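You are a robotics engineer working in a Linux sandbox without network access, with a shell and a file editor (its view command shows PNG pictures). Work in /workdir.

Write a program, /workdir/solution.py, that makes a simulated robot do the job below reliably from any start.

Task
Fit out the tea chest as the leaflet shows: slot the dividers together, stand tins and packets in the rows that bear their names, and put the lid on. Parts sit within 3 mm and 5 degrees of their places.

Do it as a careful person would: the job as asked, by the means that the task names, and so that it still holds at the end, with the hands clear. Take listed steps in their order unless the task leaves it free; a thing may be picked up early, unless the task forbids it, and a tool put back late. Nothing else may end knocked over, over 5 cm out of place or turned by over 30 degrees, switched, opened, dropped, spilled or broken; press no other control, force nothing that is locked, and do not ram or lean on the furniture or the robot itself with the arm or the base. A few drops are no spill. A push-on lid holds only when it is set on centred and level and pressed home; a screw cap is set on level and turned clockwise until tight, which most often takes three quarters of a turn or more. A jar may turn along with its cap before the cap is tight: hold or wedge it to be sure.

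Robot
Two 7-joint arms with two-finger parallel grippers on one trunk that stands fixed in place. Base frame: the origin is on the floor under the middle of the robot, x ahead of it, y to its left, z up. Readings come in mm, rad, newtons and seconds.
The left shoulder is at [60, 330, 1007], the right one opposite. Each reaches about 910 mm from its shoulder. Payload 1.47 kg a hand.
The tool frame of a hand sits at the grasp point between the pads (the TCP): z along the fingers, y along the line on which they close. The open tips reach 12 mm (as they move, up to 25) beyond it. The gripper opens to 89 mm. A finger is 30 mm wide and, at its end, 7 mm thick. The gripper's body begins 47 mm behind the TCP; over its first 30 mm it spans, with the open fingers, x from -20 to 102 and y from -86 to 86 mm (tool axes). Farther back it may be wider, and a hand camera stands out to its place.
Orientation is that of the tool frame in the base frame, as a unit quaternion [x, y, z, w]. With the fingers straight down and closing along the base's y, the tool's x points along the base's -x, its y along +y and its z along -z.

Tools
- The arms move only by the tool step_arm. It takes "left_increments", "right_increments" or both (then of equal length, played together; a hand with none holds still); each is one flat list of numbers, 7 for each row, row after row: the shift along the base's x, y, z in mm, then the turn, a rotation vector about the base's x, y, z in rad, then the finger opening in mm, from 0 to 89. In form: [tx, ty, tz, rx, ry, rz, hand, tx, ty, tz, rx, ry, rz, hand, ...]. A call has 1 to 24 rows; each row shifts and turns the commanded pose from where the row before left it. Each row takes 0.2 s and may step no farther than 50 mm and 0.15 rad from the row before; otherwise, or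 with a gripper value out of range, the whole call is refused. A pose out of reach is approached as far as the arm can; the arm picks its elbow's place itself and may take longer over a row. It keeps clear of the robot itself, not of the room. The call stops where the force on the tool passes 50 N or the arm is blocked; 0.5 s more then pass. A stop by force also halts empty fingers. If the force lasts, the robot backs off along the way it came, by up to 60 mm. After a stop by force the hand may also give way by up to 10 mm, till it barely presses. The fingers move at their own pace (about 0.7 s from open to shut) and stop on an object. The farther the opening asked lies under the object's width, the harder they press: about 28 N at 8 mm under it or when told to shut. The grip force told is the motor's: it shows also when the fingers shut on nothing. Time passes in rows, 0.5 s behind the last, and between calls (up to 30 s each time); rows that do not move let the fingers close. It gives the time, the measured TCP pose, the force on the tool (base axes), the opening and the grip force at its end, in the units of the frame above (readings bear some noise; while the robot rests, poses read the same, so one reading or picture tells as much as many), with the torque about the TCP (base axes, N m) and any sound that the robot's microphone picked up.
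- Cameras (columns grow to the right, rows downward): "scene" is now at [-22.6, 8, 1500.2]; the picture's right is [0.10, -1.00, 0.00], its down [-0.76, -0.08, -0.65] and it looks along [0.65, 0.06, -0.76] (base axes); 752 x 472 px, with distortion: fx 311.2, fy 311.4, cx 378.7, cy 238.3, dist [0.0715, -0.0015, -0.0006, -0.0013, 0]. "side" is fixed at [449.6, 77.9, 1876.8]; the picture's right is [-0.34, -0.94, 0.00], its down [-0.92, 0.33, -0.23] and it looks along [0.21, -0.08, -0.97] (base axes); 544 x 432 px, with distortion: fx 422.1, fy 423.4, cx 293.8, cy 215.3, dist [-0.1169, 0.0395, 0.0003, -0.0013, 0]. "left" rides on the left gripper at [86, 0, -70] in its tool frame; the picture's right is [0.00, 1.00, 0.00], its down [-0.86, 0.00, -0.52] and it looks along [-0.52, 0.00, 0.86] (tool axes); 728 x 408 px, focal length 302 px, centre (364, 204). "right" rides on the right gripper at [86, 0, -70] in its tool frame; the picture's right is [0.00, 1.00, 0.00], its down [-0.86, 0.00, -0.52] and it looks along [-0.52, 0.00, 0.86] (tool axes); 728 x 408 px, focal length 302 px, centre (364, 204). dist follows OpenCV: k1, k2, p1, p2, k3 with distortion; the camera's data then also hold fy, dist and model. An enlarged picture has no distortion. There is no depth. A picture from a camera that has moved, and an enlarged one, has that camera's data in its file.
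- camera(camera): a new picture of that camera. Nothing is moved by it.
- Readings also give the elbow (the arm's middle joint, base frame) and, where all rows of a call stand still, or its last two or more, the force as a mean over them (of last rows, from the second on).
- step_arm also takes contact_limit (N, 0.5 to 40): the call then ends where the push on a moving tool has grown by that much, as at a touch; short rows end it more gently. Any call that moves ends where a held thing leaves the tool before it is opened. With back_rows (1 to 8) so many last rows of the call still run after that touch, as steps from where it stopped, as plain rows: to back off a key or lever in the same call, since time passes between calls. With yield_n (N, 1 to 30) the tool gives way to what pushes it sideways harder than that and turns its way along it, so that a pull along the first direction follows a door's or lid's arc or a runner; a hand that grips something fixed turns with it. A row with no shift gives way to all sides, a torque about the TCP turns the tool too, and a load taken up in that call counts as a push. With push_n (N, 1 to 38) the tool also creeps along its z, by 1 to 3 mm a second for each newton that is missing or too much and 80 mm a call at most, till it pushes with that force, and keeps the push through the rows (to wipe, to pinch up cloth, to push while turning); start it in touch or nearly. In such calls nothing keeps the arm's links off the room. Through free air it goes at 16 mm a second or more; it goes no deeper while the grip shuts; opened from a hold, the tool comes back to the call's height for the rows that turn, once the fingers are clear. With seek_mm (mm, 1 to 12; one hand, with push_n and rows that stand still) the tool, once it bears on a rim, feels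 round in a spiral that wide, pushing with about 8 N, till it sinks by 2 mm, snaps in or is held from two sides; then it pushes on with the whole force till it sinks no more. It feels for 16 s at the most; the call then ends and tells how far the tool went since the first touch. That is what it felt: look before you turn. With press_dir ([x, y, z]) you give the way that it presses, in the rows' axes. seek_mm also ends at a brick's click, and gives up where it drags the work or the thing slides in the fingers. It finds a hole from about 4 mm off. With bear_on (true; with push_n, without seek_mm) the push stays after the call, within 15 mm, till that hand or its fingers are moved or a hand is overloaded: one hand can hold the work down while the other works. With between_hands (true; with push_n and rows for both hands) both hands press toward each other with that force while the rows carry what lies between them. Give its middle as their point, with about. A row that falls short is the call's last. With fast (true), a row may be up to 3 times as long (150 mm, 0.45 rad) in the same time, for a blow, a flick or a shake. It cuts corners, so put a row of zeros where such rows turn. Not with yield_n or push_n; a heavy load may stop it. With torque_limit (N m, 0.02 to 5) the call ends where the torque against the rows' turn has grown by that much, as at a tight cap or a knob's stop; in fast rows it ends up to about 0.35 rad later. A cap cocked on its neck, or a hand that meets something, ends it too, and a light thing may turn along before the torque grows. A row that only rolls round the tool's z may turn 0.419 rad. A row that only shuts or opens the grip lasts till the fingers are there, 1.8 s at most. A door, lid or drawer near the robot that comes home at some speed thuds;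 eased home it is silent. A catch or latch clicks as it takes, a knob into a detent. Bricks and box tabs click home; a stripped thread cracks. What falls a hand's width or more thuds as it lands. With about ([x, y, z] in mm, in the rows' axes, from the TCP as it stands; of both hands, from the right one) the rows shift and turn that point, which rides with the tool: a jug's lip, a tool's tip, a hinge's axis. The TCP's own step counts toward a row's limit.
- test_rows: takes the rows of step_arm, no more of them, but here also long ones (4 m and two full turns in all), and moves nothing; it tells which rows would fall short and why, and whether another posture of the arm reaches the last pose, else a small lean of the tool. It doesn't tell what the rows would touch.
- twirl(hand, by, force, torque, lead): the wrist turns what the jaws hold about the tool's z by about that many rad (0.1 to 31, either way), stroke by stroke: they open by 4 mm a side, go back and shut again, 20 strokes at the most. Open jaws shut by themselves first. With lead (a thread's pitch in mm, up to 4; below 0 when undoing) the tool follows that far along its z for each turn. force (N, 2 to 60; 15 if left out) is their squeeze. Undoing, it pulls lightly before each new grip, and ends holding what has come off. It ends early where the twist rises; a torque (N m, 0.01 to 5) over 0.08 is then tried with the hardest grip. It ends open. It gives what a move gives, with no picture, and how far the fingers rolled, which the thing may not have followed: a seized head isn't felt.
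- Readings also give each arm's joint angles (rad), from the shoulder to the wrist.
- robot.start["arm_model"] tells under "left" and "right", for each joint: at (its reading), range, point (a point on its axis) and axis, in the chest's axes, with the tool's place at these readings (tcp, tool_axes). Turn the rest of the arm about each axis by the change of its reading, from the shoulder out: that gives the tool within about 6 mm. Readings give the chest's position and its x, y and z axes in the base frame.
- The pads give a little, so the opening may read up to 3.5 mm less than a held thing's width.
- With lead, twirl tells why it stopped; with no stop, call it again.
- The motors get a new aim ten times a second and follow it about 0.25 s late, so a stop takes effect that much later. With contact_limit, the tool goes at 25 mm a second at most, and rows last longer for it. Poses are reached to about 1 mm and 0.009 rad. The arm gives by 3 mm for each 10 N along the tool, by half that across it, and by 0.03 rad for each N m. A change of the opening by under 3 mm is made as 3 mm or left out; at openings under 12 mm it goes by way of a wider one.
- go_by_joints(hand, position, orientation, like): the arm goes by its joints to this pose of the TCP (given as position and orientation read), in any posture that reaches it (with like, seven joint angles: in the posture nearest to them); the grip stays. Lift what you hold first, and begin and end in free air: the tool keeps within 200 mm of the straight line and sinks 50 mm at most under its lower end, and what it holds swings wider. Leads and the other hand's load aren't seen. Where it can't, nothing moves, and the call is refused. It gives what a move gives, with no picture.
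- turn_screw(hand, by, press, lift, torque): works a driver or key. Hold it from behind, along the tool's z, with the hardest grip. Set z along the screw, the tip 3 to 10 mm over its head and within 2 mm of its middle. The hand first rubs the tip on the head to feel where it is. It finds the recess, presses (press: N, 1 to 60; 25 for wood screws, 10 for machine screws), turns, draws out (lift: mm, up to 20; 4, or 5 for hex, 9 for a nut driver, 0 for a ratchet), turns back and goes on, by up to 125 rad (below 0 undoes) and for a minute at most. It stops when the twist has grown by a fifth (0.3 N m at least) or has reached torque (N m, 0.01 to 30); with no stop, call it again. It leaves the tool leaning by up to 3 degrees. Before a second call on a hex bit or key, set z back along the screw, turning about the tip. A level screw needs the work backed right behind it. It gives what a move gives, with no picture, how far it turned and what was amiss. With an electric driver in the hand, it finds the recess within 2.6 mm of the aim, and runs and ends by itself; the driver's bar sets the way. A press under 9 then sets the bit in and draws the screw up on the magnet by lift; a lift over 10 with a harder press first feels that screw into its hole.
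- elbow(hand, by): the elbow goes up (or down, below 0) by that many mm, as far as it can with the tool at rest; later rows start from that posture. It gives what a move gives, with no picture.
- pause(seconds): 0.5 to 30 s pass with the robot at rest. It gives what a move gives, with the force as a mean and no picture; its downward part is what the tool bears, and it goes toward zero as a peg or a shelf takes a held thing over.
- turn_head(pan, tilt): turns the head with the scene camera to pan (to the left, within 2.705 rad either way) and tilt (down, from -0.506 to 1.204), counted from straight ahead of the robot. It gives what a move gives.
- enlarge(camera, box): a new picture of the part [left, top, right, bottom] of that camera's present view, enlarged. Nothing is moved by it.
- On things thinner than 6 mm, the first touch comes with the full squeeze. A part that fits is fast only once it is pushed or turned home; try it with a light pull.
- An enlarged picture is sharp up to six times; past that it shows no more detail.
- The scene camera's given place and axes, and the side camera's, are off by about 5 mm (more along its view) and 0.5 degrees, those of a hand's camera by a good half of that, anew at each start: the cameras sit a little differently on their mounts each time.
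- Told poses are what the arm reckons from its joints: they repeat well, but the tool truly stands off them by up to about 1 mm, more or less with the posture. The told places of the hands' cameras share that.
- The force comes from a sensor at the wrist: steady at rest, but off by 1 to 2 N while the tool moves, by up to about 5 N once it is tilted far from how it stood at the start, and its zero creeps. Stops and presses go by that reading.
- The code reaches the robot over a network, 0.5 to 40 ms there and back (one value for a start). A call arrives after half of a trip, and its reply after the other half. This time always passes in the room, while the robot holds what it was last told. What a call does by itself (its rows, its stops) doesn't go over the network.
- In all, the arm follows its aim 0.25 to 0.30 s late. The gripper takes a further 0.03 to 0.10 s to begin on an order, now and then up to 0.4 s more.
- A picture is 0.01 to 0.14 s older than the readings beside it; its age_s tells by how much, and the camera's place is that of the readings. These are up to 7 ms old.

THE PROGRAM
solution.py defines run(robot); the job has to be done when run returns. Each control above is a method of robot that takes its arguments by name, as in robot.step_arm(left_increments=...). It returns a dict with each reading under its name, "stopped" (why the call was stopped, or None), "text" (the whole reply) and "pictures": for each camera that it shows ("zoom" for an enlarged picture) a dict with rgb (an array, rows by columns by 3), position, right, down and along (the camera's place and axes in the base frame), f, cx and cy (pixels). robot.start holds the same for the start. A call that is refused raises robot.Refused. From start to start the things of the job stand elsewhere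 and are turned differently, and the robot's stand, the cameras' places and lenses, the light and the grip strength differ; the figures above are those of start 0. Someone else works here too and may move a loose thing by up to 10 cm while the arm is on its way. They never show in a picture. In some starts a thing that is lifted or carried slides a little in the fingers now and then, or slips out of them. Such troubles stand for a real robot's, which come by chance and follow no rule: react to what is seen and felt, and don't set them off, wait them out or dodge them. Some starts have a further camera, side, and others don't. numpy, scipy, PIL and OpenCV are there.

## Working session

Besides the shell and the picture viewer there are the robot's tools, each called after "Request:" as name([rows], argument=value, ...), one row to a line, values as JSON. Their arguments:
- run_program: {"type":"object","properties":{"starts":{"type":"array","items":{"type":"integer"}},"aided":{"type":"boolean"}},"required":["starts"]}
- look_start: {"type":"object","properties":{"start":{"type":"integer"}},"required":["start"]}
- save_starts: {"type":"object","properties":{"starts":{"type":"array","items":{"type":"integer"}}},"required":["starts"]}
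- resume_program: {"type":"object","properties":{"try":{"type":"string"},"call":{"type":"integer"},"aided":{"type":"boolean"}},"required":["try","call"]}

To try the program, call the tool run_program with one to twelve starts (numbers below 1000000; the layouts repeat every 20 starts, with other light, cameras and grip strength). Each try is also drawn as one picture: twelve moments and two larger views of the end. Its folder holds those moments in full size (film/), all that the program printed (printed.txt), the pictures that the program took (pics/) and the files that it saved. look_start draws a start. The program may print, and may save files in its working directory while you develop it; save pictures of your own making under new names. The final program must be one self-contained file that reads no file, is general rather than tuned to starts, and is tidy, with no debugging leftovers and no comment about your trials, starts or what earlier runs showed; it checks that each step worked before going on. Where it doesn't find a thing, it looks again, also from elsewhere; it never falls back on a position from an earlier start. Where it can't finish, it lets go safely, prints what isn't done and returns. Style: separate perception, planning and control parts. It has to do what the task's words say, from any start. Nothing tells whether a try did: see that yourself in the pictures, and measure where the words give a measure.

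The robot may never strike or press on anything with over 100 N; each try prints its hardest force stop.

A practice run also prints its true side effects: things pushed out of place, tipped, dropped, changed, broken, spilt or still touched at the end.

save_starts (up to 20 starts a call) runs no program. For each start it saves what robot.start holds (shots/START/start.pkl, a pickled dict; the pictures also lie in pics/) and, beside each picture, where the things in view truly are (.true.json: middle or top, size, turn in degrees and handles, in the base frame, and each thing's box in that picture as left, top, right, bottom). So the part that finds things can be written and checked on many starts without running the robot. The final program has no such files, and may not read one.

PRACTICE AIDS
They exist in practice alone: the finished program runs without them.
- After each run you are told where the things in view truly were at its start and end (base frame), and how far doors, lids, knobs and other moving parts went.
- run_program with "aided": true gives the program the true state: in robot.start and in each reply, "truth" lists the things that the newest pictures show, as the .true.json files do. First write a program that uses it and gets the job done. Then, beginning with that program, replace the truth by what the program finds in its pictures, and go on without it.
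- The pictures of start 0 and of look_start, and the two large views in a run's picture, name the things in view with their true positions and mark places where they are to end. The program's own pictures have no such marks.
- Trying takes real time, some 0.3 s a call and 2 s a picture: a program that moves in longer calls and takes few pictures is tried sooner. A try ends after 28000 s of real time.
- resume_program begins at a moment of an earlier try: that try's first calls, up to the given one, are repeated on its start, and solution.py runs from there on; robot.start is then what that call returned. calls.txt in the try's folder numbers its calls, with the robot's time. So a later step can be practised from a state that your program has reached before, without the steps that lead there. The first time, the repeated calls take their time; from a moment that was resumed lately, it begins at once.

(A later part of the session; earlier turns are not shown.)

```bash
cd /workdir; cat src/30_vision.py
```

```text
# ======================================================================================
# Perception I: fitting shapes to pictures
# ======================================================================================

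ORIENTATIONS = 12               # bins for the direction of an edge in a picture


def ray_entry(eye, rays, solids, shrink=0.0):
    """For each ray, the multiple of it at which it first enters one of the solids."""
    first = np.full(len(rays), np.inf)
    directions = unit(rays)
    for pose, blocks in solids:
        low, high = blocks[:, 0].min(0), blocks[:, 1].max(0)
        to_middle = pose((low + high) / 2) - eye
        aside = to_middle @ to_middle - np.maximum(directions @ to_middle, 0) ** 2
        near = np.flatnonzero(aside < length(high - low) ** 2 / 4)
        if not len(near):
            continue
        origin, slope = pose.local(eye), 1 / (rays[near] @ pose.R + 1e-12)
        enter, leave = -np.inf, np.inf
        for k in range(3):
            a = np.outer(blocks[:, 0, k] + shrink - origin[k], slope[:, k])
            b = np.outer(blocks[:, 1, k] - shrink - origin[k], slope[:, k])
            enter, leave = np.maximum(enter, np.minimum(a, b)), np.minimum(leave, np.maximum(a, b))
        enter = np.where((enter < leave) & (enter > 0), enter, np.inf).min(0)
        first[near] = np.minimum(first[near], enter)
    return first


class Slack:
    """An unknown small motion, shift then turn, with the spread (mm, degrees) it may have."""

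    def __init__(self, shift, turning):
        self.sigma = np.r_[np.broadcast_to(shift, 3), np.broadcast_to(turning, 3) * DEG] + 1e-6
        self.value = np.zeros(6)


class Guess(Slack):
    """A thing's pose as a motion from a prior pose, along the given axes (else the base's)."""

    def __init__(self, thing, shift, turning, axes=None, about=None):
        super().__init__(shift, turning)
        self.thing, self.prior = thing, thing.pose
        self.axes = np.eye(3) if axes is None else axes
        self.about = thing.pose.p if about is None else about

    def poses(self, values):
        R = turn(values[:, 3:] @ self.axes.T)
        p = self.about + R @ (self.prior.p - self.about) + values[:, :3] @ self.axes.T
        return p, R @ self.prior.R

    def apply(self):
        p, R = self.poses(self.value[None])
        self.thing.pose = Pose(p[0], R[0])


class View:
    """A picture with its camera. The mount corrects the camera, the slack this picture alone."""

    def __init__(self, picture, mount, robot_solids):
        self.rgb = np.ascontiguousarray(picture["rgb"], np.uint8)
        self.size = np.array(self.rgb.shape[1::-1])
        self.f, self.centre = picture["f"], np.array([picture["cx"], picture["cy"]])
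        axes = np.column_stack([picture["right"], picture["down"], picture["along"]])
        self.told = Pose(picture["position"], Rotation.from_matrix(axes).as_matrix())
        self.mount, self.slack, self.robot_solids = mount, Slack(0, 0), robot_solids
        self.image = cv2.GaussianBlur(self.rgb.astype(np.float32), (0, 0), 0.7)
        self._distances, self._masks = None, {}

    @property
    def pose(self):
        motion = self.mount.value + self.slack.value
        return self.told @ Pose(motion[:3], turn(motion[3:]))

    def move_to(self, pose):
        motion = self.told.inverse() @ pose
        self.slack.value = np.r_[motion.p, turn_of(motion.R)] - self.mount.value

    def pixels(self, seen):
        return self.centre + self.f * seen[..., :2] / np.maximum(seen[..., 2:], 1e-3)

    def project(self, points):
        return self.pixels(self.pose.local(points))

    def rays(self, pixels):
        flat = (np.asarray(pixels, float) - self.centre) / self.f
        return np.concatenate([flat, np.ones_like(flat[..., :1])], -1) @ self.pose.R.T

    def on_plane(self, pixels, z):
        eye, rays = self.pose.p, self.rays(pixels)
        return eye + rays * ((z - eye[2]) / rays[..., 2:])

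    def inside(self, pixels, margin=4):
        return ((pixels > margin) & (pixels < self.size - margin)).all(-1)

    def sample(self, image, pixels):
        at = (pixels - 0.5).astype(np.float32)
        return cv2.remap(image, at[..., 0], at[..., 1], cv2.INTER_LINEAR,
                         borderMode=cv2.BORDER_REPLICATE)

    def mask(self, colour):
        if colour not in self._masks:
            hsv = cv2.cvtColor(self.image / 255, cv2.COLOR_RGB2HSV)
            hue, tolerance, saturation = COLOURS[colour]
            self._masks[colour] = ((abs((hsv[..., 0] - hue + 180) % 360 - 180) < tolerance)
                                   & (hsv[..., 1] > saturation) & (hsv[..., 2] > 0.08))
        return self._masks[colour]

    @property
    def distances(self):
        """For each direction, each pixel's distance to the nearest edge that runs that way."""
        if self._distances is None:
            smooth = cv2.GaussianBlur(self.image, (0, 0), 0.7)
            gain = 1 / (0.5 + smooth.mean(2, keepdims=True) / 200)
            gx, gy = (cv2.Sobel(smooth, -1, *d) * gain for d in ((1, 0), (0, 1)))
            xx, yy, xy = ((a * b).sum(2) for a, b in ((gx, gx), (gy, gy), (gx, gy)))
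            across, strength = 0.5 * np.arctan2(2 * xy, xx - yy), np.sqrt(xx + yy)
            least = max(26.0, 2.6 * float(np.median(strength)))
            edges = cv2.Canny((strength * np.cos(across)).astype(np.int16),
                              (strength * np.sin(across)).astype(np.int16),
                              least, 1.7 * least, L2gradient=True) > 0
            bins = (across + np.pi / 2) * ORIENTATIONS / np.pi
            gap = [abs((bins - k + ORIENTATIONS / 2) % ORIENTATIONS - ORIENTATIONS / 2)
                   for k in range(ORIENTATIONS)]
            self._distances = np.array([
                cv2.distanceTransform(np.uint8(~(edges & (g < 1.1))), cv2.DIST_L2, 3) for g in gap])
        return self._distances

    def depth_map(self, solids, step=4):
        """The depth at which each pixel meets the robot or one of these solids."""
        grid = np.stack(np.meshgrid(*(np.arange(step / 2, n + step, step) for n in self.size)), -1)
        depth = ray_entry(self.pose.p, self.rays(grid.reshape(-1, 2)), solids + self.robot_solids)
        return depth.reshape(grid.shape[:2]).repeat(step, 0).repeat(step, 1)

    def edge_offsets(self, pixels, normals, window):
        """How far along each normal the nearest strong edge lies, and its strength."""
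        steps = np.arange(-np.ceil(window.max()) - 1, np.ceil(window.max()) + 1.01, 0.5)
        across = pixels[:, None] + steps[:, None] * normals[:, None]
        tangents = normals[:, None, ::-1] * (-1, 1)
        profile = sum(self.sample(self.image, across + k * tangents) for k in (-1.5, 0, 1.5)) / 3
        slope = np.linalg.norm(profile[:, 2:] - profile[:, :-2], axis=2)
        before, here, after, steps = slope[:, :-2], slope[:, 1:-1], slope[:, 2:], steps[2:-2]
        peak = (here > before) & (here >= after) & (abs(steps) <= window[:, None])
        merit = peak * here * np.exp(-0.5 * (steps / (0.6 * window[:, None])) ** 2)
        best = np.arange(len(pixels)), merit.argmax(1)
        bend = np.minimum(before[best] - 2 * here[best] + after[best], -1e-6)
        offsets = steps[best[1]] + 0.25 * (before[best] - after[best]) / bend
        return np.where(peak[best], offsets, 0), peak[best] * here[best]


def facing(shape, eyes, count=None):
    """Which edge points show from eyes given in the shape's frame."""
    points = shape.points[:count]
    first, second = (eyes @ n.T > (points * n).sum(1)
                     for n in (shape.normal[:count], shape.other[:count]))
    return np.where(shape.smooth[:count], first != second, first | second)


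def agreement(view, depth, shape, p, R, tolerance, count=300):
    """For poses p, R: how well the edges, and the colour, match; and how many points show."""
    camera = view.pose
    R, p = np.float32(camera.R.T @ R), np.float32(camera.local(p))
    eyes = -np.einsum("ni,nij->nj", p, R)

    def look_up(points, shown):
        seen = np.float32(points) @ R.transpose(0, 2, 1) + p[:, None]
        pixels = view.pixels(seen)
        shown = shown & view.inside(pixels) & (seen[..., 2] > 20)
        u, v = (np.where(shown, pixels[..., k], 0).astype(int) for k in (0, 1))
        return seen, u, v, shown & (depth[v, u] > seen[..., 2] - 3)

    seen, u, v, shown = look_up(shape.points[:count], facing(shape, eyes, count))
    along = np.float32(shape.along[:count]) @ R.transpose(0, 2, 1)
    du, dv = (along[..., k] * seen[..., 2] - seen[..., k] * along[..., 2] for k in (0, 1))
    bins = np.rint(np.arctan2(dv, du) * (ORIENTATIONS / np.pi)).astype(int) % ORIENTATIONS
    reach = np.maximum(tolerance * view.f / np.maximum(seen[..., 2], 20), 1.5) + 0.7
    match = np.clip(1.3 * (1 - view.distances[bins, v, u] / reach), 0, 1)
    sums = [(match * shown).sum(1), shown.sum(1), np.zeros(len(p)), np.zeros(len(p))]
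    if shape.colour:
        front = eyes @ shape.skin_normal.T > (shape.skin * shape.skin_normal).sum(1) + 30
        _, u, v, shown = look_up(shape.skin, front)
        sums[2:] = (view.mask(shape.colour)[v, u] & shown).sum(1), shown.sum(1)
    return np.array(sums, float)


class Scorer:
    """Rates poses of a shape against some views, with other things in the way."""

    def __init__(self, views, shape, others):
        self.views, self.shape = views, shape
        self.depths = [view.depth_map([thing.solid for thing in others]) for view in views]

    def sums(self, p, R, tolerance, count=300):
        return np.concatenate([
            sum(agreement(view, depth, self.shape, p[i:i + 1000], R[i:i + 1000], tolerance, count)
                for view, depth in zip(self.views, self.depths))
            for i in range(0, len(p), 1000)], 1)

    def __call__(self, p, R, tolerance, count=300):
        edges, shown, colour, skin = self.sums(p, R, tolerance, count)
        score = edges / (shown + 0.1 * min(count, len(self.shape.points)))
        return (score + colour / (skin + 4)) / 2 if self.shape.colour else score

    def of(self, pose):
        """The share of a pose's visible edges that the pictures bear out, if its colour shows."""
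        edges, shown, colour, skin = self.sums(pose.p[None], pose.R[None], 1.0, 900)[:, 0]
        return float(edges / (shown + 6) * min(1, 4 * (colour + 1) / (skin + 4)))


def search(scorer, guess, starts=None, draws=1200, keep=12):
    """Set a guess to the best pose within about twice its spread, from coarse to fine."""
    random = np.random.default_rng(1)
    reach = max(guess.sigma[:3].max(), guess.sigma[3:].max() * guess.thing.shape.radius * 0.6)
    best, share = np.zeros((1, 6)) if starts is None else starts, 1.0
    while True:
        tolerance = max(1.0, 0.6 * share * reach)
        values = best[random.integers(len(best), size=draws)]
        values = np.concatenate([best, values + share * guess.sigma * random.normal(size=(draws, 6))])
        score = scorer(*guess.poses(values), min(tolerance, 5.0))
        score -= 0.004 * ((values / guess.sigma) ** 2).sum(1)
        best = values[np.argsort(-score)[:keep]]
        if share * reach < 0.5:
            break
        share, draws = share * 0.55, max(300, draws // 2)
    guess.value = best[0]
    guess.apply()


def slide_along(scorer, guess):
    """Move a long thing lengthwise to where it fits best. Tells whether that is elsewhere."""
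    values = np.tile(guess.value, (81, 1))
    slides = np.linspace(-20, 20, 81)
    values[:, :3] += np.outer(slides, guess.thing.pose.x @ guess.axes)
    best = np.argmax(scorer(*guess.poses(values), 1.0, 900) - 0.012 * (abs(slides) > 1))
    if abs(slides[best]) > 1:
        guess.value = values[best]
        guess.apply()
    return abs(slides[best]) > 1


def edge_residuals(view, thing, others, window):
    """Edge points of a thing, their slopes (pixels per mm), offsets (pixels) and weights."""
    shape, pose, camera = thing.shape, thing.pose, view.pose
    points = pose(shape.points)
    seen = camera.local(points)
    use = facing(shape, pose.local(camera.p)) & view.inside(view.pixels(seen)) & (seen[:, 2] > 20)
    solids = [t.solid for t in others if t is not thing or not shape.convex] + view.robot_solids
    use[use] = ray_entry(camera.p, points[use] - camera.p, solids, shrink=0.3) > 1
    if not use.any():
        return None
    points, seen, along = points[use], seen[use], shape.along[use] @ pose.R.T @ camera.R
    across = np.cross(seen, along)
    across /= np.maximum(np.linalg.norm(across[:, :2], axis=1, keepdims=True), 1e-9)
    scale = view.f / seen[:, 2]
    offsets, strength = view.edge_offsets(view.pixels(seen), across[:, :2],
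                                          np.clip(window * scale, 1.6, 12))
    noise = np.hypot(0.25, 0.15 * scale)
    weights = np.clip(strength / 10 - 0.2, 0, 1) / (3 * noise) ** 2
    return points, across @ camera.R.T * scale[:, None], offsets, weights, noise + window * scale / 8


def fit(views, guesses, things, mounts=(), windows=(1.5, 1.2, 0.9, 0.7, 0.6)):
    """Refine the guesses, the views' slack and these camera mounts on the pictures' edges."""
    unknowns = [*guesses, *mounts, *(view.slack for view in views)]
    columns = {id(u): slice(6 * i, 6 * i + 6) for i, u in enumerate(unknowns)}
    sigma = np.concatenate([u.sigma for u in unknowns])

    def motion(slopes, points, centre, axes):
        return np.hstack([slopes @ axes, np.cross(points - centre, slopes) @ axes])

    for window in windows:
        rows = []
        for view, guess in itertools.product(views, guesses):
            found = edge_residuals(view, guess.thing, things, window)
            if found is None:
                continue
            points, slopes = found[:2]
            jacobian = np.zeros((len(points), len(sigma)))
            pivot = guess.about + guess.axes @ guess.value[:3]
            jacobian[:, columns[id(guess)]] = motion(slopes, points, pivot, guess.axes)
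            for unknown in (view.slack, view.mount):
                if id(unknown) in columns:
                    jacobian[:, columns[id(unknown)]] = -motion(slopes, points, view.pose.p, view.pose.R)
            rows.append((jacobian * sigma, *found[2:]))
        if not rows:
            return
        jacobian, offsets, weights, usual = map(np.concatenate, zip(*rows))
        so_far = np.concatenate([u.value for u in unknowns]) / sigma
        step = np.zeros(len(sigma))
        for _ in range(4):
            robust = weights / (1 + ((offsets - jacobian @ step) / usual) ** 2)
            weighted = jacobian.T * robust
            step = np.linalg.solve(weighted @ jacobian + np.eye(len(sigma)), weighted @ offsets - so_far)
        for unknown in unknowns:
            unknown.value = unknown.value + (step * sigma)[columns[id(unknown)]]
        for guess in guesses:
            guess.apply()
```

```bash
cd /workdir; cat src/40_world.py
```

```text
# ======================================================================================
# Perception II: finding the parts and keeping track of them
# ======================================================================================

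SEEN = 0.5                      # the least score at which a thing counts as seen
SURE = 0.6                      # the score from which no other pose is looked for


def attitude_set(shape, any_way_up):
    """Ways a shape may rest, before any turn about the vertical."""
    quarters = (0, 1, 2, 3) if any_way_up and shape is not LID else (0,)
    return [turn(k * np.pi / 2 * X) for k in quarters if not (shape in GOODS and k == 3)]


def rest_height(shape, attitude):
    return -(shape.corners @ attitude[2]).min()


def line_candidates(view, shape, floors, any_way_up):
    """Poses that lay an upper edge of the shape along a straight line of the picture."""
    found = []
    grey = cv2.cvtColor(view.rgb, cv2.COLOR_RGB2GRAY)
    lines = cv2.createLineSegmentDetector().detect(grey)[0]
    lines = np.zeros((0, 2, 2)) if lines is None else lines.reshape(-1, 2, 2) + 0.5
    for attitude, floor in itertools.product(attitude_set(shape, any_way_up), floors):
        half = abs(attitude) @ shape.half
        z = floor + rest_height(shape, attitude)
        for a, b in view.on_plane(lines, z + half[2]):
            size, along = length(b - a), unit(b - a)
            for k in (0, 1):
                if not 45 < size < 2 * half[k] + 8:
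                    continue
                R = turn((heading(along) - k * np.pi / 2) * Z) @ attitude
                play = max(half[k] - size / 2, 0)
                for slide in np.linspace(-play, play, int(play / 3) + 2):
                    for side in (-1, 1):
                        p = (a + b) / 2 + slide * along + side * half[1 - k] * np.cross(Z, along)
                        found.append(((p[0], p[1], z), R))
    return found


def colour_candidates(view, shape, floors, any_way_up, known):
    """Poses that put the shape on patches of its colour which no known thing explains."""
    width, height = view.size
    taken = np.isfinite(view.depth_map([t.solid for t in known if t.shape in GOODS]))
    free = np.float32(view.mask(shape.colour) & ~taken[:height, :width])
    scale = view.f / length(view.on_plane(view.size / 2, floors[0]) - view.pose.p)
    step = max(2, int(6 * scale))
    dense = cv2.blur(free, (5 * step, 5 * step))[::step, ::step]
    pixels = np.argwhere(dense > 0.4)[:, ::-1] * step + 0.5
    found = []
    for attitude in attitude_set(shape, any_way_up):
        standing = abs(attitude[2, 2]) > 0.5
        yaws = range(0, (1 if shape.is_round else 90) if standing else 360, 18 if standing else 30)
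        turns = [turn(yaw * DEG * Z) @ attitude for yaw in yaws]
        for floor in floors:
            found += itertools.product(view.on_plane(pixels, floor + rest_height(shape, attitude)), turns)
    return found


def best_apart(p, R, scores, count, apart):
    """The best poses, no two of them nearer than a distance unless turned otherwise."""
    chosen = []
    for i in np.argsort(-scores)[:60 * count]:
        if all(length(p[i] - p[k]) > apart or R[i][:, 2] @ R[k][:, 2] < 0.7 for k in chosen):
            chosen.append(i)
    return [Pose(p[i], R[i]) for i in chosen[:count]]


def find_chest(view):
    """The chest, from the four colour strips in a line on its front wall; or None."""
    strips = []
    for colour in (shape.colour for shape in GOODS):
        count, labels = cv2.connectedComponents(np.uint8(view.mask(colour)))
        for label in range(1, count):
            pixels = np.argwhere(labels == label)[:, ::-1] + 0.5
            if len(pixels) >= 12:
                thin, wide = np.sqrt(np.linalg.eigvalsh(np.cov(pixels.T)) + 0.05)
                if wide > 3 * thin and wide > 3:
                    strips.append((colour, pixels.mean(0), wide * np.sqrt(12)))
    best, best_score = None, SEEN
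    for (colour, a, size), (other, b, _) in itertools.permutations(strips, 2):
        if colour == other or not 0.9 < length(b - a) / size < 1.7:
            continue
        for apart in (2, 3):
            for _, c, _ in strips:
                if length(a + apart * (b - a) - c) < 0.2 * size:
                    chest, score = chest_at_strips(view, a, c, apart)
                    if score > best_score:
                        best, best_score = chest, score
    return best


def chest_at_strips(view, first, later, apart):
    """The best chest for two strips that lie so many rows apart, and its score."""
    eye = view.pose.p
    a, b = view.on_plane(np.array([first, later]), eye[2] - 1) - eye
    a, b = eye + np.array([a, b]) * apart * CELL / length(b - a)
    R = turn((heading(a - b) - np.pi / 2) * Z)
    scorer, results = Scorer([view], CHEST, []), []
    for row in ROWS[:len(ROWS) - apart]:
        chest = Thing(CHEST, Pose(a - R @ (STRIP[0], row, RIM), R))
        guess = Guess(chest, (2, 2, 12), (0, 0, 1), axes_from(a - eye, X))
        guess.sigma[3:] = 0.5 * DEG
        search(scorer, guess, draws=300)
        results.append((chest, scorer.of(chest.pose)))
    chest, score = max(results, key=lambda result: result[1])
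    return Thing(CHEST, level_pose(chest.pose.p, heading(chest.pose.x))), score


def read_word(view, thing):
    """Turn a tin's or packet's frame about its axis so that the word on top runs along -y."""
    top = thing.pose @ Pose(thing.shape.half[2] * Z)
    ticks = np.linspace(18, -18, 73)
    x, y = np.meshgrid(ticks, ticks, indexing="ij")
    pixels = view.project(top(np.stack([x, y, 0 * x], -1)))
    if not view.inside(pixels).all() or angle(top.z, view.pose.p - top.p) > 60 * DEG:
        return
    face = view.sample(view.image, pixels)
    ink = np.linalg.norm(face - np.median(face, (0, 1)), axis=2) * (np.hypot(x, y) < 17.5)
    word = np.zeros((60, 260), np.uint8)
    cv2.putText(word, thing.shape.name.split()[0].upper(), (8, 50), cv2.FONT_HERSHEY_SIMPLEX, 1.8, 255, 8)
    left, upper, width, height = cv2.boundingRect(word)
    word = word[upper:upper + height, left:left + width]
    inked = np.argwhere(ink > 0.5 * np.percentile(ink, 97)) - 36.0
    spread, directions = np.linalg.eigh(inked.T @ inked / len(inked))
    if spread[1] < 3 * spread[0]:
        return
    size = np.clip(np.rint(np.sqrt(spread[::-1]) * (3.5, 3.3)), 4, 72).astype(int)
    word = np.float32(cv2.resize(word, tuple(size), interpolation=cv2.INTER_AREA))
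    slant = np.degrees(np.arctan2(*directions[:, 1]))
    matches = {}
    for degrees in (slant + half + fine for half in (0, 180) for fine in range(-6, 7, 2)):
        upright = cv2.warpAffine(np.float32(ink), cv2.getRotationMatrix2D((36, 36), degrees, 1), (73, 73))
        matches[degrees] = cv2.matchTemplate(upright, word, cv2.TM_CCOEFF_NORMED).max()
    degrees = max(matches, key=matches.get)
    if not thing.shape.is_round:
        degrees = 90 * round(degrees / 90)
    thing.pose = thing.pose.turned(-degrees * DEG * thing.pose.z)


class World:
    """What is known of the chest and the parts round it."""

    def __init__(self, chest):
        self.chest, self.things, self.rows = chest, [chest], None
        self.table = chest.pose.p[2]

    def besides(self, thing):
        return [other for other in self.things if other is not thing]

    def of_kind(self, shape):
        return [thing for thing in self.things if thing.shape is shape]

    def missing(self):
        return [shape for shape, count in KIT.items() for _ in range(count - len(self.of_kind(shape)))]

    def in_chest(self, thing):
        return bool((abs(self.chest.pose.local(thing.pose.p)[:2]) < OUTER).all())

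    def score(self, views, thing):
        return Scorer(views, thing.shape, self.besides(thing)).of(thing.pose)

    def shows(self, views, thing):
        """The share of a thing's edge points that these views can show, summed over them."""
        scorer = Scorer(views, thing.shape, self.besides(thing))
        return scorer.sums(thing.pose.p[None], thing.pose.R[None], 1.0)[1, 0] / min(300, len(thing.shape.points))

    def register(self, view, spread):
        """Move a view's camera so that it sees the chest where it is known to be, if it sees it."""
        seen, others = Thing(CHEST, self.chest.pose), self.besides(self.chest)
        guess, scorer = Guess(seen, spread, (0, 0, spread / 9)), Scorer([view], CHEST, others)
        search(scorer, guess, draws=int(300 * spread))
        fit([view], [guess], others + [seen])
        if scorer.of(seen.pose) < SEEN:
            return False
        view.move_to(self.chest.pose @ seen.pose.inverse() @ view.pose)
        return True

    def calibrate(self, views):
        """Place the chest on the table and correct the cameras' mounts. Gives the views used."""
        self.chest.pose.p[2] = self.table
        used = [view for view in views if self.register(view, 11) or self.register(view, 22)]
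        for view in used:
            view.slack.sigma = Slack(0.35, 0.04).sigma
        mounts = list({id(view.mount): view.mount for view in used}.values())
        fit(used, [Guess(self.chest, (20, 20, 0.05), (0, 0, 3))], [self.chest], mounts,
            (1.5, 1.5, 1.2, 1, 0.8, 0.6, 0.6))
        return used

    def read_rows(self, view):
        """Which goods each row is marked for."""
        along = np.linspace(-0.8, 0.8, 9) * STRIP[1]
        pixels = view.project(self.chest.pose([[(STRIP[0], y + d, RIM) for d in along] for y in ROWS]))
        share = {shape: view.sample(np.float32(view.mask(shape.colour)), pixels).mean(1) for shape in GOODS}
        self.rows = max(itertools.permutations(GOODS),
                        key=lambda order: sum(share[shape][i] for i, shape in enumerate(order)))

    def resting_guess(self, thing, shift, turning):
        """A guess for a thing that is not held: level things only slide and turn."""
        if thing.shape in DIVIDERS and self.in_chest(thing):
            return Guess(thing, (0.4, 0.6, shift), (2, turning, 0.3), thing.pose.R)
        if thing.pose.z[2] > np.cos(1 * DEG):
            return Guess(thing, (shift, shift, 0.3), (0, 0, 0 if thing.shape.is_round else turning))
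        return self.free_guess(thing, shift, turning)

    @staticmethod
    def free_guess(thing, shift, turning):
        own = (3 * turning if thing.shape in DIVIDERS else turning, turning,
               0 if thing.shape.is_round else turning)
        return Guess(thing, shift, own, thing.pose.R)

    def track(self, views, guess, anchored=False):
        """Find a thing near its known pose; where it is not seen the pose stays as it was.

        Anchored, the chest is fitted along with it, so the two agree closely.
        """
        thing, before = guess.thing, self.chest.pose
        contents = [t for t in self.besides(thing) if t.shape in KIT and self.in_chest(t) and not t.held]
        scorer = Scorer(views, thing.shape, self.besides(thing))
        search(scorer, guess, draws=600 if thing.shape in GOODS else 1500)
        guesses = [guess] + [Guess(self.chest, (1, 1, 0.5), (0, 0, 0.2))] * anchored
        things = self.things + [thing] * (thing not in self.things)
        fit(views, guesses, things)
        if thing.shape in DIVIDERS and slide_along(scorer, guess):
            fit(views, guesses, things)
        score = scorer.of(thing.pose)
        if score < SEEN:
            thing.pose, self.chest.pose = guess.prior, before
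        for other in contents:
            other.pose = self.chest.pose @ before.inverse() @ other.pose
        return score

    def track_chest(self, views):
        """Follow the chest, and with it what stands in it. Tells whether it was seen."""
        return any(self.track(views, Guess(self.chest, (shift, shift, 0.6), (0, 0, shift / 3))) >= SEEN
                   for shift in (1.5, 7))

    def overlaps(self, thing):
        points = thing.pose(thing.shape.points[:150] * 0.9)
        return any((other.distance(points) < -1).mean() > 0.08 or
                   (thing.distance(other.pose(other.shape.points[:300])) < -1).mean() > 0.08
                   for other in self.besides(thing) if other.shape is not HOLDER)

    def candidates(self, views, shape, any_way_up, count):
        """Likely poses of a shape anywhere in these views, best first."""
        floors = [self.table]
        if any_way_up:
            floors += [self.table + 18, self.table + RIM + 2] + [self.table + 52] * (shape not in DIVIDERS)
        found = []
        for view in views:
            found += (colour_candidates(view, shape, floors, any_way_up, self.things) if shape in GOODS
                      else line_candidates(view, shape, floors, any_way_up))
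        if not found:
            return []
        p, R = map(np.array, zip(*found))
        scores = Scorer(views, shape, self.things)(p, R, 4.0, 120)
        return best_apart(p, R, scores, count, 14 if shape in DIVIDERS else 22)

    def find_standing(self, views, shape):
        """Add the missing things of a kind that stand upright on the table."""
        wanted = self.missing().count(shape)
        rated = []
        for pose in self.candidates(views, shape, False, 2 * wanted + 3) if wanted else []:
            thing = Thing(shape, pose)
            guess = self.resting_guess(thing, 3.5, 7 if shape in GOODS else 0.8)
            guess.sigma[2] = 1e-6
            rated.append((self.track(views, guess), thing))
        for score, thing in sorted(rated, key=lambda pair: -pair[0]):
            if score > SEEN and shape in self.missing() and not self.overlaps(thing):
                self.things.append(thing)

    def add_holders(self):
        """The blocks between which the dividers stand at first."""
        for thing in [t for t in self.things if t.shape in DIVIDERS and not self.in_chest(t)]:
            x = thing.shape.half[0] - 27
            self.things += [Thing(HOLDER, thing.pose @ Pose((side * x, 0, -9))) for side in (-1, 1)]
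```

```bash
cd /workdir; cat src/50_planning.py src/60_control.py
```

```text
# ======================================================================================
# Planning: places, reach, grasps and ways
# ======================================================================================

REACH = 640.0                   # the longest span from shoulder to wrist that is planned for
DOWN = np.diag([1.0, -1.0, -1.0])


class Place:
    """Where the leaflet puts a part, in the chest's frame."""

    def __init__(self, shape, position, yaw=0.0):
        self.shape, self.local = shape, level_pose(position, yaw)

    def goals(self, chest):
        """The poses that fill the place, each with what it costs: words should face the front."""
        step = 180 if self.shape not in GOODS else 15 if self.shape.is_round else 90
        return [(self.pose(chest) @ level_pose((0, 0, 0), degrees * DEG),
                 40.0 * (self.shape in GOODS and degrees != 0)) for degrees in range(0, 360, step)]

    def pose(self, chest):
        return chest.pose @ self.local

    def nearest_goal(self, chest, pose):
        return min((goal for goal, _ in self.goals(chest)), key=lambda goal: length(pose.turn_to(goal)))

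    def misfit(self, chest, thing):
        """How far a thing is from this place, as a share of what is allowed."""
        goal = self.nearest_goal(chest, thing.pose)
        turned = angle(goal.z, thing.pose.z) if self.shape.is_round else length(goal.turn_to(thing.pose))
        return max(length(thing.pose.p - goal.p) / 3, turned / (5 * DEG))


def leaflet(rows):
    """The places in the order in which they are filled."""
    middle = FLOOR + LONG.half[2]
    places = [Place(LONG, (x, 0, middle), np.pi / 2) for x in (-CELL / 2, CELL / 2)]
    places += [Place(SHORT, (0, y, middle)) for y in (-CELL, 0, CELL)]
    places += [Place(shape, (x, ROWS[rows.index(shape)], FLOOR + shape.half[2]))
               for shape in GOODS for x in (CELL, 0, -CELL)]
    return places + [Place(LID, (0, 0, LEDGE))]


def tool_axes(azimuth, lean=0.0, roll=0.0):
    """Fingers down, camera toward an azimuth; leant toward that, then rolled about it (degrees)."""
    return turn(azimuth * DEG * Z) @ turn(roll * DEG * X) @ turn(-lean * DEG * Y) @ DOWN


def bearing(side, tool):
    return heading(tool.p - SHOULDER[side])


def swing_and_azimuth(tool, near):
    """A tool's tilt as a rotation vector, and the azimuth of its camera nearest to a given one."""
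    swing = unit(np.cross(-Z, tool.z)) * angle(-Z, tool.z)
    return swing, near + (heading(turn(-swing) @ tool.x) - near + np.pi) % (2 * np.pi) - np.pi


def in_reach(side, tool):
    offset = tool.p - SHOULDER[side]
    along = offset @ tool.z
    if np.hypot(along - 246.8, length(offset - along * tool.z) - 76) > REACH:
        return False
    ahead = bearing(side, tool)
    swing, azimuth = swing_and_azimuth(tool, ahead)
    return length(swing) < 56 * DEG and abs(azimuth - ahead) < 150 * DEG


def between(side, start, end, pace, azimuth=None):
    """Poses from start to end, at most a pace apart; the wrist turns within its range."""
    swing_a, azimuth_a = swing_and_azimuth(start, bearing(side, start) if azimuth is None else azimuth)
    swing_b, azimuth_b = swing_and_azimuth(end, bearing(side, end))
    turning = np.hypot(length(swing_b - swing_a), azimuth_b - azimuth_a)
    count = int(np.ceil(max(length(end.p - start.p) / pace, turning / min(0.13, pace / 100), 1e-3)))
    return [Pose(start.p + share * (end.p - start.p), turn(swing_a + share * (swing_b - swing_a))
                 @ turn((azimuth_a + share * (azimuth_b - azimuth_a)) * Z) @ DOWN)
            for share in np.arange(1, count + 1) / count]


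@functools.lru_cache(maxsize=None)
def hand_points(opening):
    return np.concatenate([box_surface(box, 7 if box[1, 2] > -20 else 18)[0]
                           for box in hand_blocks(opening)])


def clearance(points, things, table):
    """The least distance from some points to the table and these things."""
    least = points[:, 2].min() - table
    for thing in things:
        corners = thing.corners
        near = ((points > corners.min(0) - 15) & (points < corners.max(0) + 15)).all(1)
        if near.any():
            least = min(least, thing.distance(points[near]).min())
    return least


class Grasp:
    """A way to hold a thing: the tool in the thing's frame as it closes, and once it holds it."""

    def __init__(self, closing, openings, cost, holding=None):
        self.closing, self.openings, self.cost = closing, openings, cost
        self.holding = holding or closing


def tool_at(tip, axes, opening):
    return Pose(np.asarray(tip) - fingertip(opening) * axes[:, 2], axes)


@functools.lru_cache(maxsize=None)
def goods_grasps(shape):
    """Across the top, with the fingers' lowest corners above the dividers once it is in its cell."""
    width, lowest = 2 * shape.half[0], 2 * LONG.half[2] + 2.5 - shape.half[2]
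    grasps = []
    for azimuth in range(-180, 180, 15 if shape.is_round else 90):
        for lean in range(-54, 55, 3):
            axes = tool_axes(azimuth, lean)
            uphill = axes[:, 0] * np.sign(lean)
            tip = lowest * Z + 15 * uphill[2] * Z + min(abs(lean) / 3, 5) * uphill * (1, 1, 0)
            cost = abs(lean - 6) + 8 * (lean < 0) + abs(azimuth) / 6
            grasps.append(Grasp(tool_at(tip, axes, width), (width + 17, width + 11, width + 6), cost))
    return grasps


@functools.lru_cache(maxsize=None)
def divider_grasps(shape):
    """A pinch at the middle of the upper edge. Rolled, it tips the divider in its holders."""
    top, thickness = shape.half[2], 2 * shape.half[1]
    grasps = []
    for azimuth, lean, roll in itertools.product((0, 180), (15, 10, 0, 25), range(-40, 41, 2)):
        axes, depth = tool_axes(azimuth, lean, roll), 12 - min(abs(roll) / 10, 3)
        facing_sign = np.sign(axes[1, 2]) or 1.0
        tipped = turn(facing_sign * min(abs(roll), 11) * DEG * X)
        foot = np.array([0, 0.6 * facing_sign * (roll != 0), -top])
        near = foot + tipped @ (0, -facing_sign * thickness / 2, 2 * top - depth)
        far = foot + tipped @ (0, facing_sign * thickness / 2, 2 * top)
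        tip = near + axes[:, 1] * ((far - near) @ axes[:, 1]) / 2
        holding = tool_at((0, 0, top - depth), tool_axes(azimuth, lean), thickness)
        grasps.append(Grasp(tool_at(tip, axes, thickness), (22, 18, 14), abs(roll) + abs(lean - 14) / 2, holding))
    return grasps


@functools.lru_cache(maxsize=None)
def lid_grasps(_):
    """By the head of the knob."""
    return [Grasp(tool_at((KNOB[0] - 12) * Z, tool_axes(azimuth, lean), 2 * KNOB[1]), (54,), abs(lean - 10))
            for azimuth in range(-180, 180, 30) for lean in range(-20, 31, 5)]


def grasps_of(shape):
    return (goods_grasps if shape in GOODS else divider_grasps if shape in DIVIDERS else lid_grasps)(shape)


def grip_width(shape):
    return 2 * (KNOB[1] if shape is LID else shape.half[1])


class Transfer:
    """A planned move of a thing: which arm, how it holds it, and where it leaves it."""

    def __init__(self, thing, side, grasp, opening, goal, cost):
        self.thing, self.side, self.grasp, self.opening = thing, side, grasp, opening
        self.goal, self.cost = goal, cost

    @property
    def tool(self):
        return self.thing.pose @ self.grasp.closing


def hover_over(thing, tool, opening):
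    """The tool raised, and drawn back as it points, till the fingers are over the thing."""
    way = unit(Z - (thing.shape in DIVIDERS) * tool.z * 3)
    lowest = tool(hand_points(opening))[:, 2].min()
    return tool + way * (thing.corners[:, 2].max() + 8 - lowest) / way[2]


def free_opening(world, thing, side, grasp):
    """The widest opening with which the hand gets round a thing untouched, or None."""
    tool, others = thing.pose @ grasp.closing, world.besides(thing)
    for opening in grasp.openings:
        hover = hover_over(thing, tool, opening)
        poses = [tool.toward(hover, share) for share in (0, 0.5, 1)]
        if in_reach(side, hover) and all(
                clearance(pose(hand_points(opening)), others, world.table) > 2 for pose in poses):
            return opening
    return None


def plan_transfer(world, thing, goals, sides=tuple(SIDES)):
    """The best way to bring a thing to one of the goals (pose, cost), or None."""
    options = []
    for grasp, side in itertools.product(grasps_of(thing.shape), sides):
        tool = thing.pose @ grasp.closing
        if in_reach(side, tool):
            cost = grasp.cost + abs(swing_and_azimuth(tool, bearing(side, tool))[1] - bearing(side, tool)) * 2
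            cost += 20 * (side != ("right" if thing.shape in GOODS else "left"))
            options += [(cost + extra, side, grasp, goal) for goal, extra in goals]
    openings, others = {}, world.besides(thing)
    for cost, side, grasp, goal in sorted(options, key=lambda option: option[0]):
        tool = goal @ grasp.holding
        if openings.get((side, grasp), 0) is None or not (in_reach(side, tool) and in_reach(side, tool + 60 * Z)):
            continue
        if (side, grasp) not in openings:
            openings[side, grasp] = free_opening(world, thing, side, grasp)
        if openings[side, grasp] and clearance(tool(hand_points(grasp.openings[-1])), others, world.table) > 1.5:
            return Transfer(thing, side, grasp, openings[side, grasp], goal, cost)
    return None


def way_over(side, start, end, points, things, table, margin):
    """Corners of a way up, across and down that keeps points of the tool frame clear."""
    for rise in range(0, 300, 4):
        height = max(start.p[2], end.p[2]) + rise
        corners = [pose + (height - pose.p[2]) * Z for pose in (start, end)]
        if all(clearance(pose(points), things, table) > margin for pose in between(side, *corners, 14)[:-1]):
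            break
    return [*corners, end]

# ======================================================================================
# Control: the arms and the cameras
# ======================================================================================

class Trouble(Exception):
    """A step did not go as planned; the scene has to be looked at anew."""


class Arm:
    """One arm, with the thing that it holds."""

    def __init__(self, rig, side):
        self.rig, self.side = rig, side
        self.aim = min(self.opening, 88.0)
        self.load = self.in_hand = None
        self.zero = np.zeros(3)         # the force reading with nothing touched
        self.lead = np.zeros(3)         # how far nudges have put the aim ahead of the tool
        self.home = Pose((430, 420 * SIDES[side], 1000), tool_axes(0, 10))

    def reading(self, name):
        return self.rig.readings[f"{self.side}_{name}"]

    @property
    def pose(self):
        return Pose(self.reading("position"), Rotation.from_quat(self.reading("orientation")).as_matrix())

    @property
    def opening(self):
        return float(self.reading("opening"))

    @property
    def force(self):
        return np.array(self.reading("wrist_force")) - self.zero

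    @property
    def solids(self):
        return arm_solids(self.side, self.pose, self.opening, np.array(self.reading("elbow")))

    def tare(self):
        self.zero = np.array(self.reading("wrist_force"))

    def take(self, thing, in_hand):
        self.load, self.in_hand = thing, in_hand
        thing.pose, thing.held = self.pose @ in_hand, True

    def forget_load(self):
        if self.load:
            self.load.held, self.load = False, None

    def tool_for(self, pose):
        """The tool's pose that puts the held thing at this pose."""
        return pose @ self.in_hand.inverse()

    def send(self, steps, touch=None):
        """Play steps (shift, turn). With touch (N), stop at a touch and return whether one came."""
        limit = {} if touch is None else {"contact_limit": touch}
        for first in range(0, len(steps), 24):
            rows = [float(v) for step in steps[first:first + 24] for v in (*step, self.aim)]
            stopped = self.rig.call("step_arm", **{f"{self.side}_increments": rows}, **limit)["stopped"]
            if self.load:
                self.load.pose = self.pose @ self.in_hand
                if self.opening < grip_width(self.load.shape) - 4 or "left the tool" in (stopped or ""):
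                    name = self.load.shape.name
                    self.forget_load()
                    raise Trouble(f"the {name} slipped out of the fingers")
            if stopped and touch is None:
                raise Trouble(f"the {self.side} arm stopped: {stopped}")
            if stopped:
                return True
        return False

    def move(self, *corners, pace=40.0, touch=None):
        """Go through these poses in straight lines, pausing at each."""
        here, steps = self.pose, []
        azimuth = bearing(self.side, here) + SIDES[self.side] * self.reading("joint angles")[6]
        for corner in corners:
            if steps and length(corner.p - here.p) < 0.5 and length(here.turn_to(corner)) < 0.005:
                continue
            steps += [np.zeros(6)] * bool(steps)
            for pose in between(self.side, here, corner, pace, azimuth):
                steps.append(np.r_[pose.p - here.p, here.turn_to(pose)])
                here = pose
            azimuth = None
        steps[0][:3] -= self.lead
        self.lead = np.zeros(3)
        touched = self.send(steps, touch)
        if not touched and length(self.pose.p - here.p) > 12:
            raise Trouble(f"the {self.side} arm fell short")
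        return touched

    def settle(self, target, tries=3):
        """Correct the last bit, which the joints' friction holds back."""
        for _ in range(tries):
            if length(self.pose.p - target.p) < 0.7 and length(self.pose.turn_to(target)) < 0.007:
                break
            self.move(target, pace=10)

    def nudge(self, shift, turning=(0, 0, 0), rows=1):
        """Shift and turn the arm's aim, wherever the tool itself stands."""
        aim = self.pose.p + self.lead + shift
        self.send([np.r_[shift, turning] / rows] * rows)
        self.lead = aim - self.pose.p

    def touch_down(self, depth):
        """Lower the tool till it bears lightly on something, and tell whether it does."""
        self.tare()
        lowest = self.pose + -depth * Z
        for _ in range(4):
            self.move(lowest, pace=2.5, touch=5)
            self.nudge(-2 * Z)
            if self.force[2] > 2:
                return True
        return False

    def grip(self, opening):
        self.aim = float(np.clip(opening, 0, 88))
        self.send([np.zeros(6)])

    def let_go(self, opening):
        self.forget_load()
        self.grip(opening)

    def unfold(self):
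        """Go home, into the posture that the work is planned for."""
        try:
            self.rig.call("go_by_joints", hand=self.side, position=self.home.p.tolist(),
                          orientation=Rotation.from_matrix(self.home.R).as_quat().tolist(),
                          like=[0.0, -0.4, 0.0, 2.3, 0.0, 0.9, 0.0])
        except self.rig.robot.Refused:
            pass
        if length(self.pose.p - self.home.p) > 20 or length(self.pose.turn_to(self.home)) > 0.1:
            self.move(self.home)


class Rig:
    """The robot: its latest readings, its arms and its cameras."""

    def __init__(self, robot):
        self.robot, self.readings = robot, dict(robot.start)
        self.arms = {side: Arm(self, side) for side in SIDES}
        self.mounts = {"scene": Slack((5, 5, 10), 0.6), **{side: Slack((3, 3, 6), 0.35) for side in SIDES}}
        self.head = None

    def call(self, name, **arguments):
        reply = getattr(self.robot, name)(**arguments)
        self.readings.update(reply)
        return reply

    def as_view(self, camera, picture):
        return View(picture, self.mounts[camera], [s for arm in self.arms.values() for s in arm.solids])

    def turn_head(self, pan, tilt):
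        self.call("turn_head", pan=pan, tilt=tilt)
        self.head = self.as_view("scene", self.call("camera", camera="scene")["pictures"]["scene"])

    def view(self, side):
        return self.as_view(side, self.call("camera", camera=side)["pictures"][side])

    def enlarge(self, camera, low, high, size):
        """A view that takes in these pixels of a camera's picture, as large as is sharp."""
        half = size * np.clip(((high - low) / size).max(), 1 / 6, 1) / 2
        middle = np.clip((low + high) / 2, half, size - half)
        box = [int(round(v)) for v in (*(middle - half), *(middle + half))]
        return self.as_view(camera, self.call("enlarge", camera=camera, box=box)["pictures"]["zoom"])

    def zoom(self, camera, points):
        """A view that takes in these points."""
        if camera == "scene":
            pixels, size = self.head.project(points), self.head.size
        else:
            seen, size = (self.arms[camera].pose @ EYE).local(points), np.array([728, 408])
            pixels = size / 2 + 302 * seen[:, :2] / np.maximum(seen[:, 2:], 1)
        return self.enlarge(camera, pixels.min(0) - 6, pixels.max(0) + 6, size)
```

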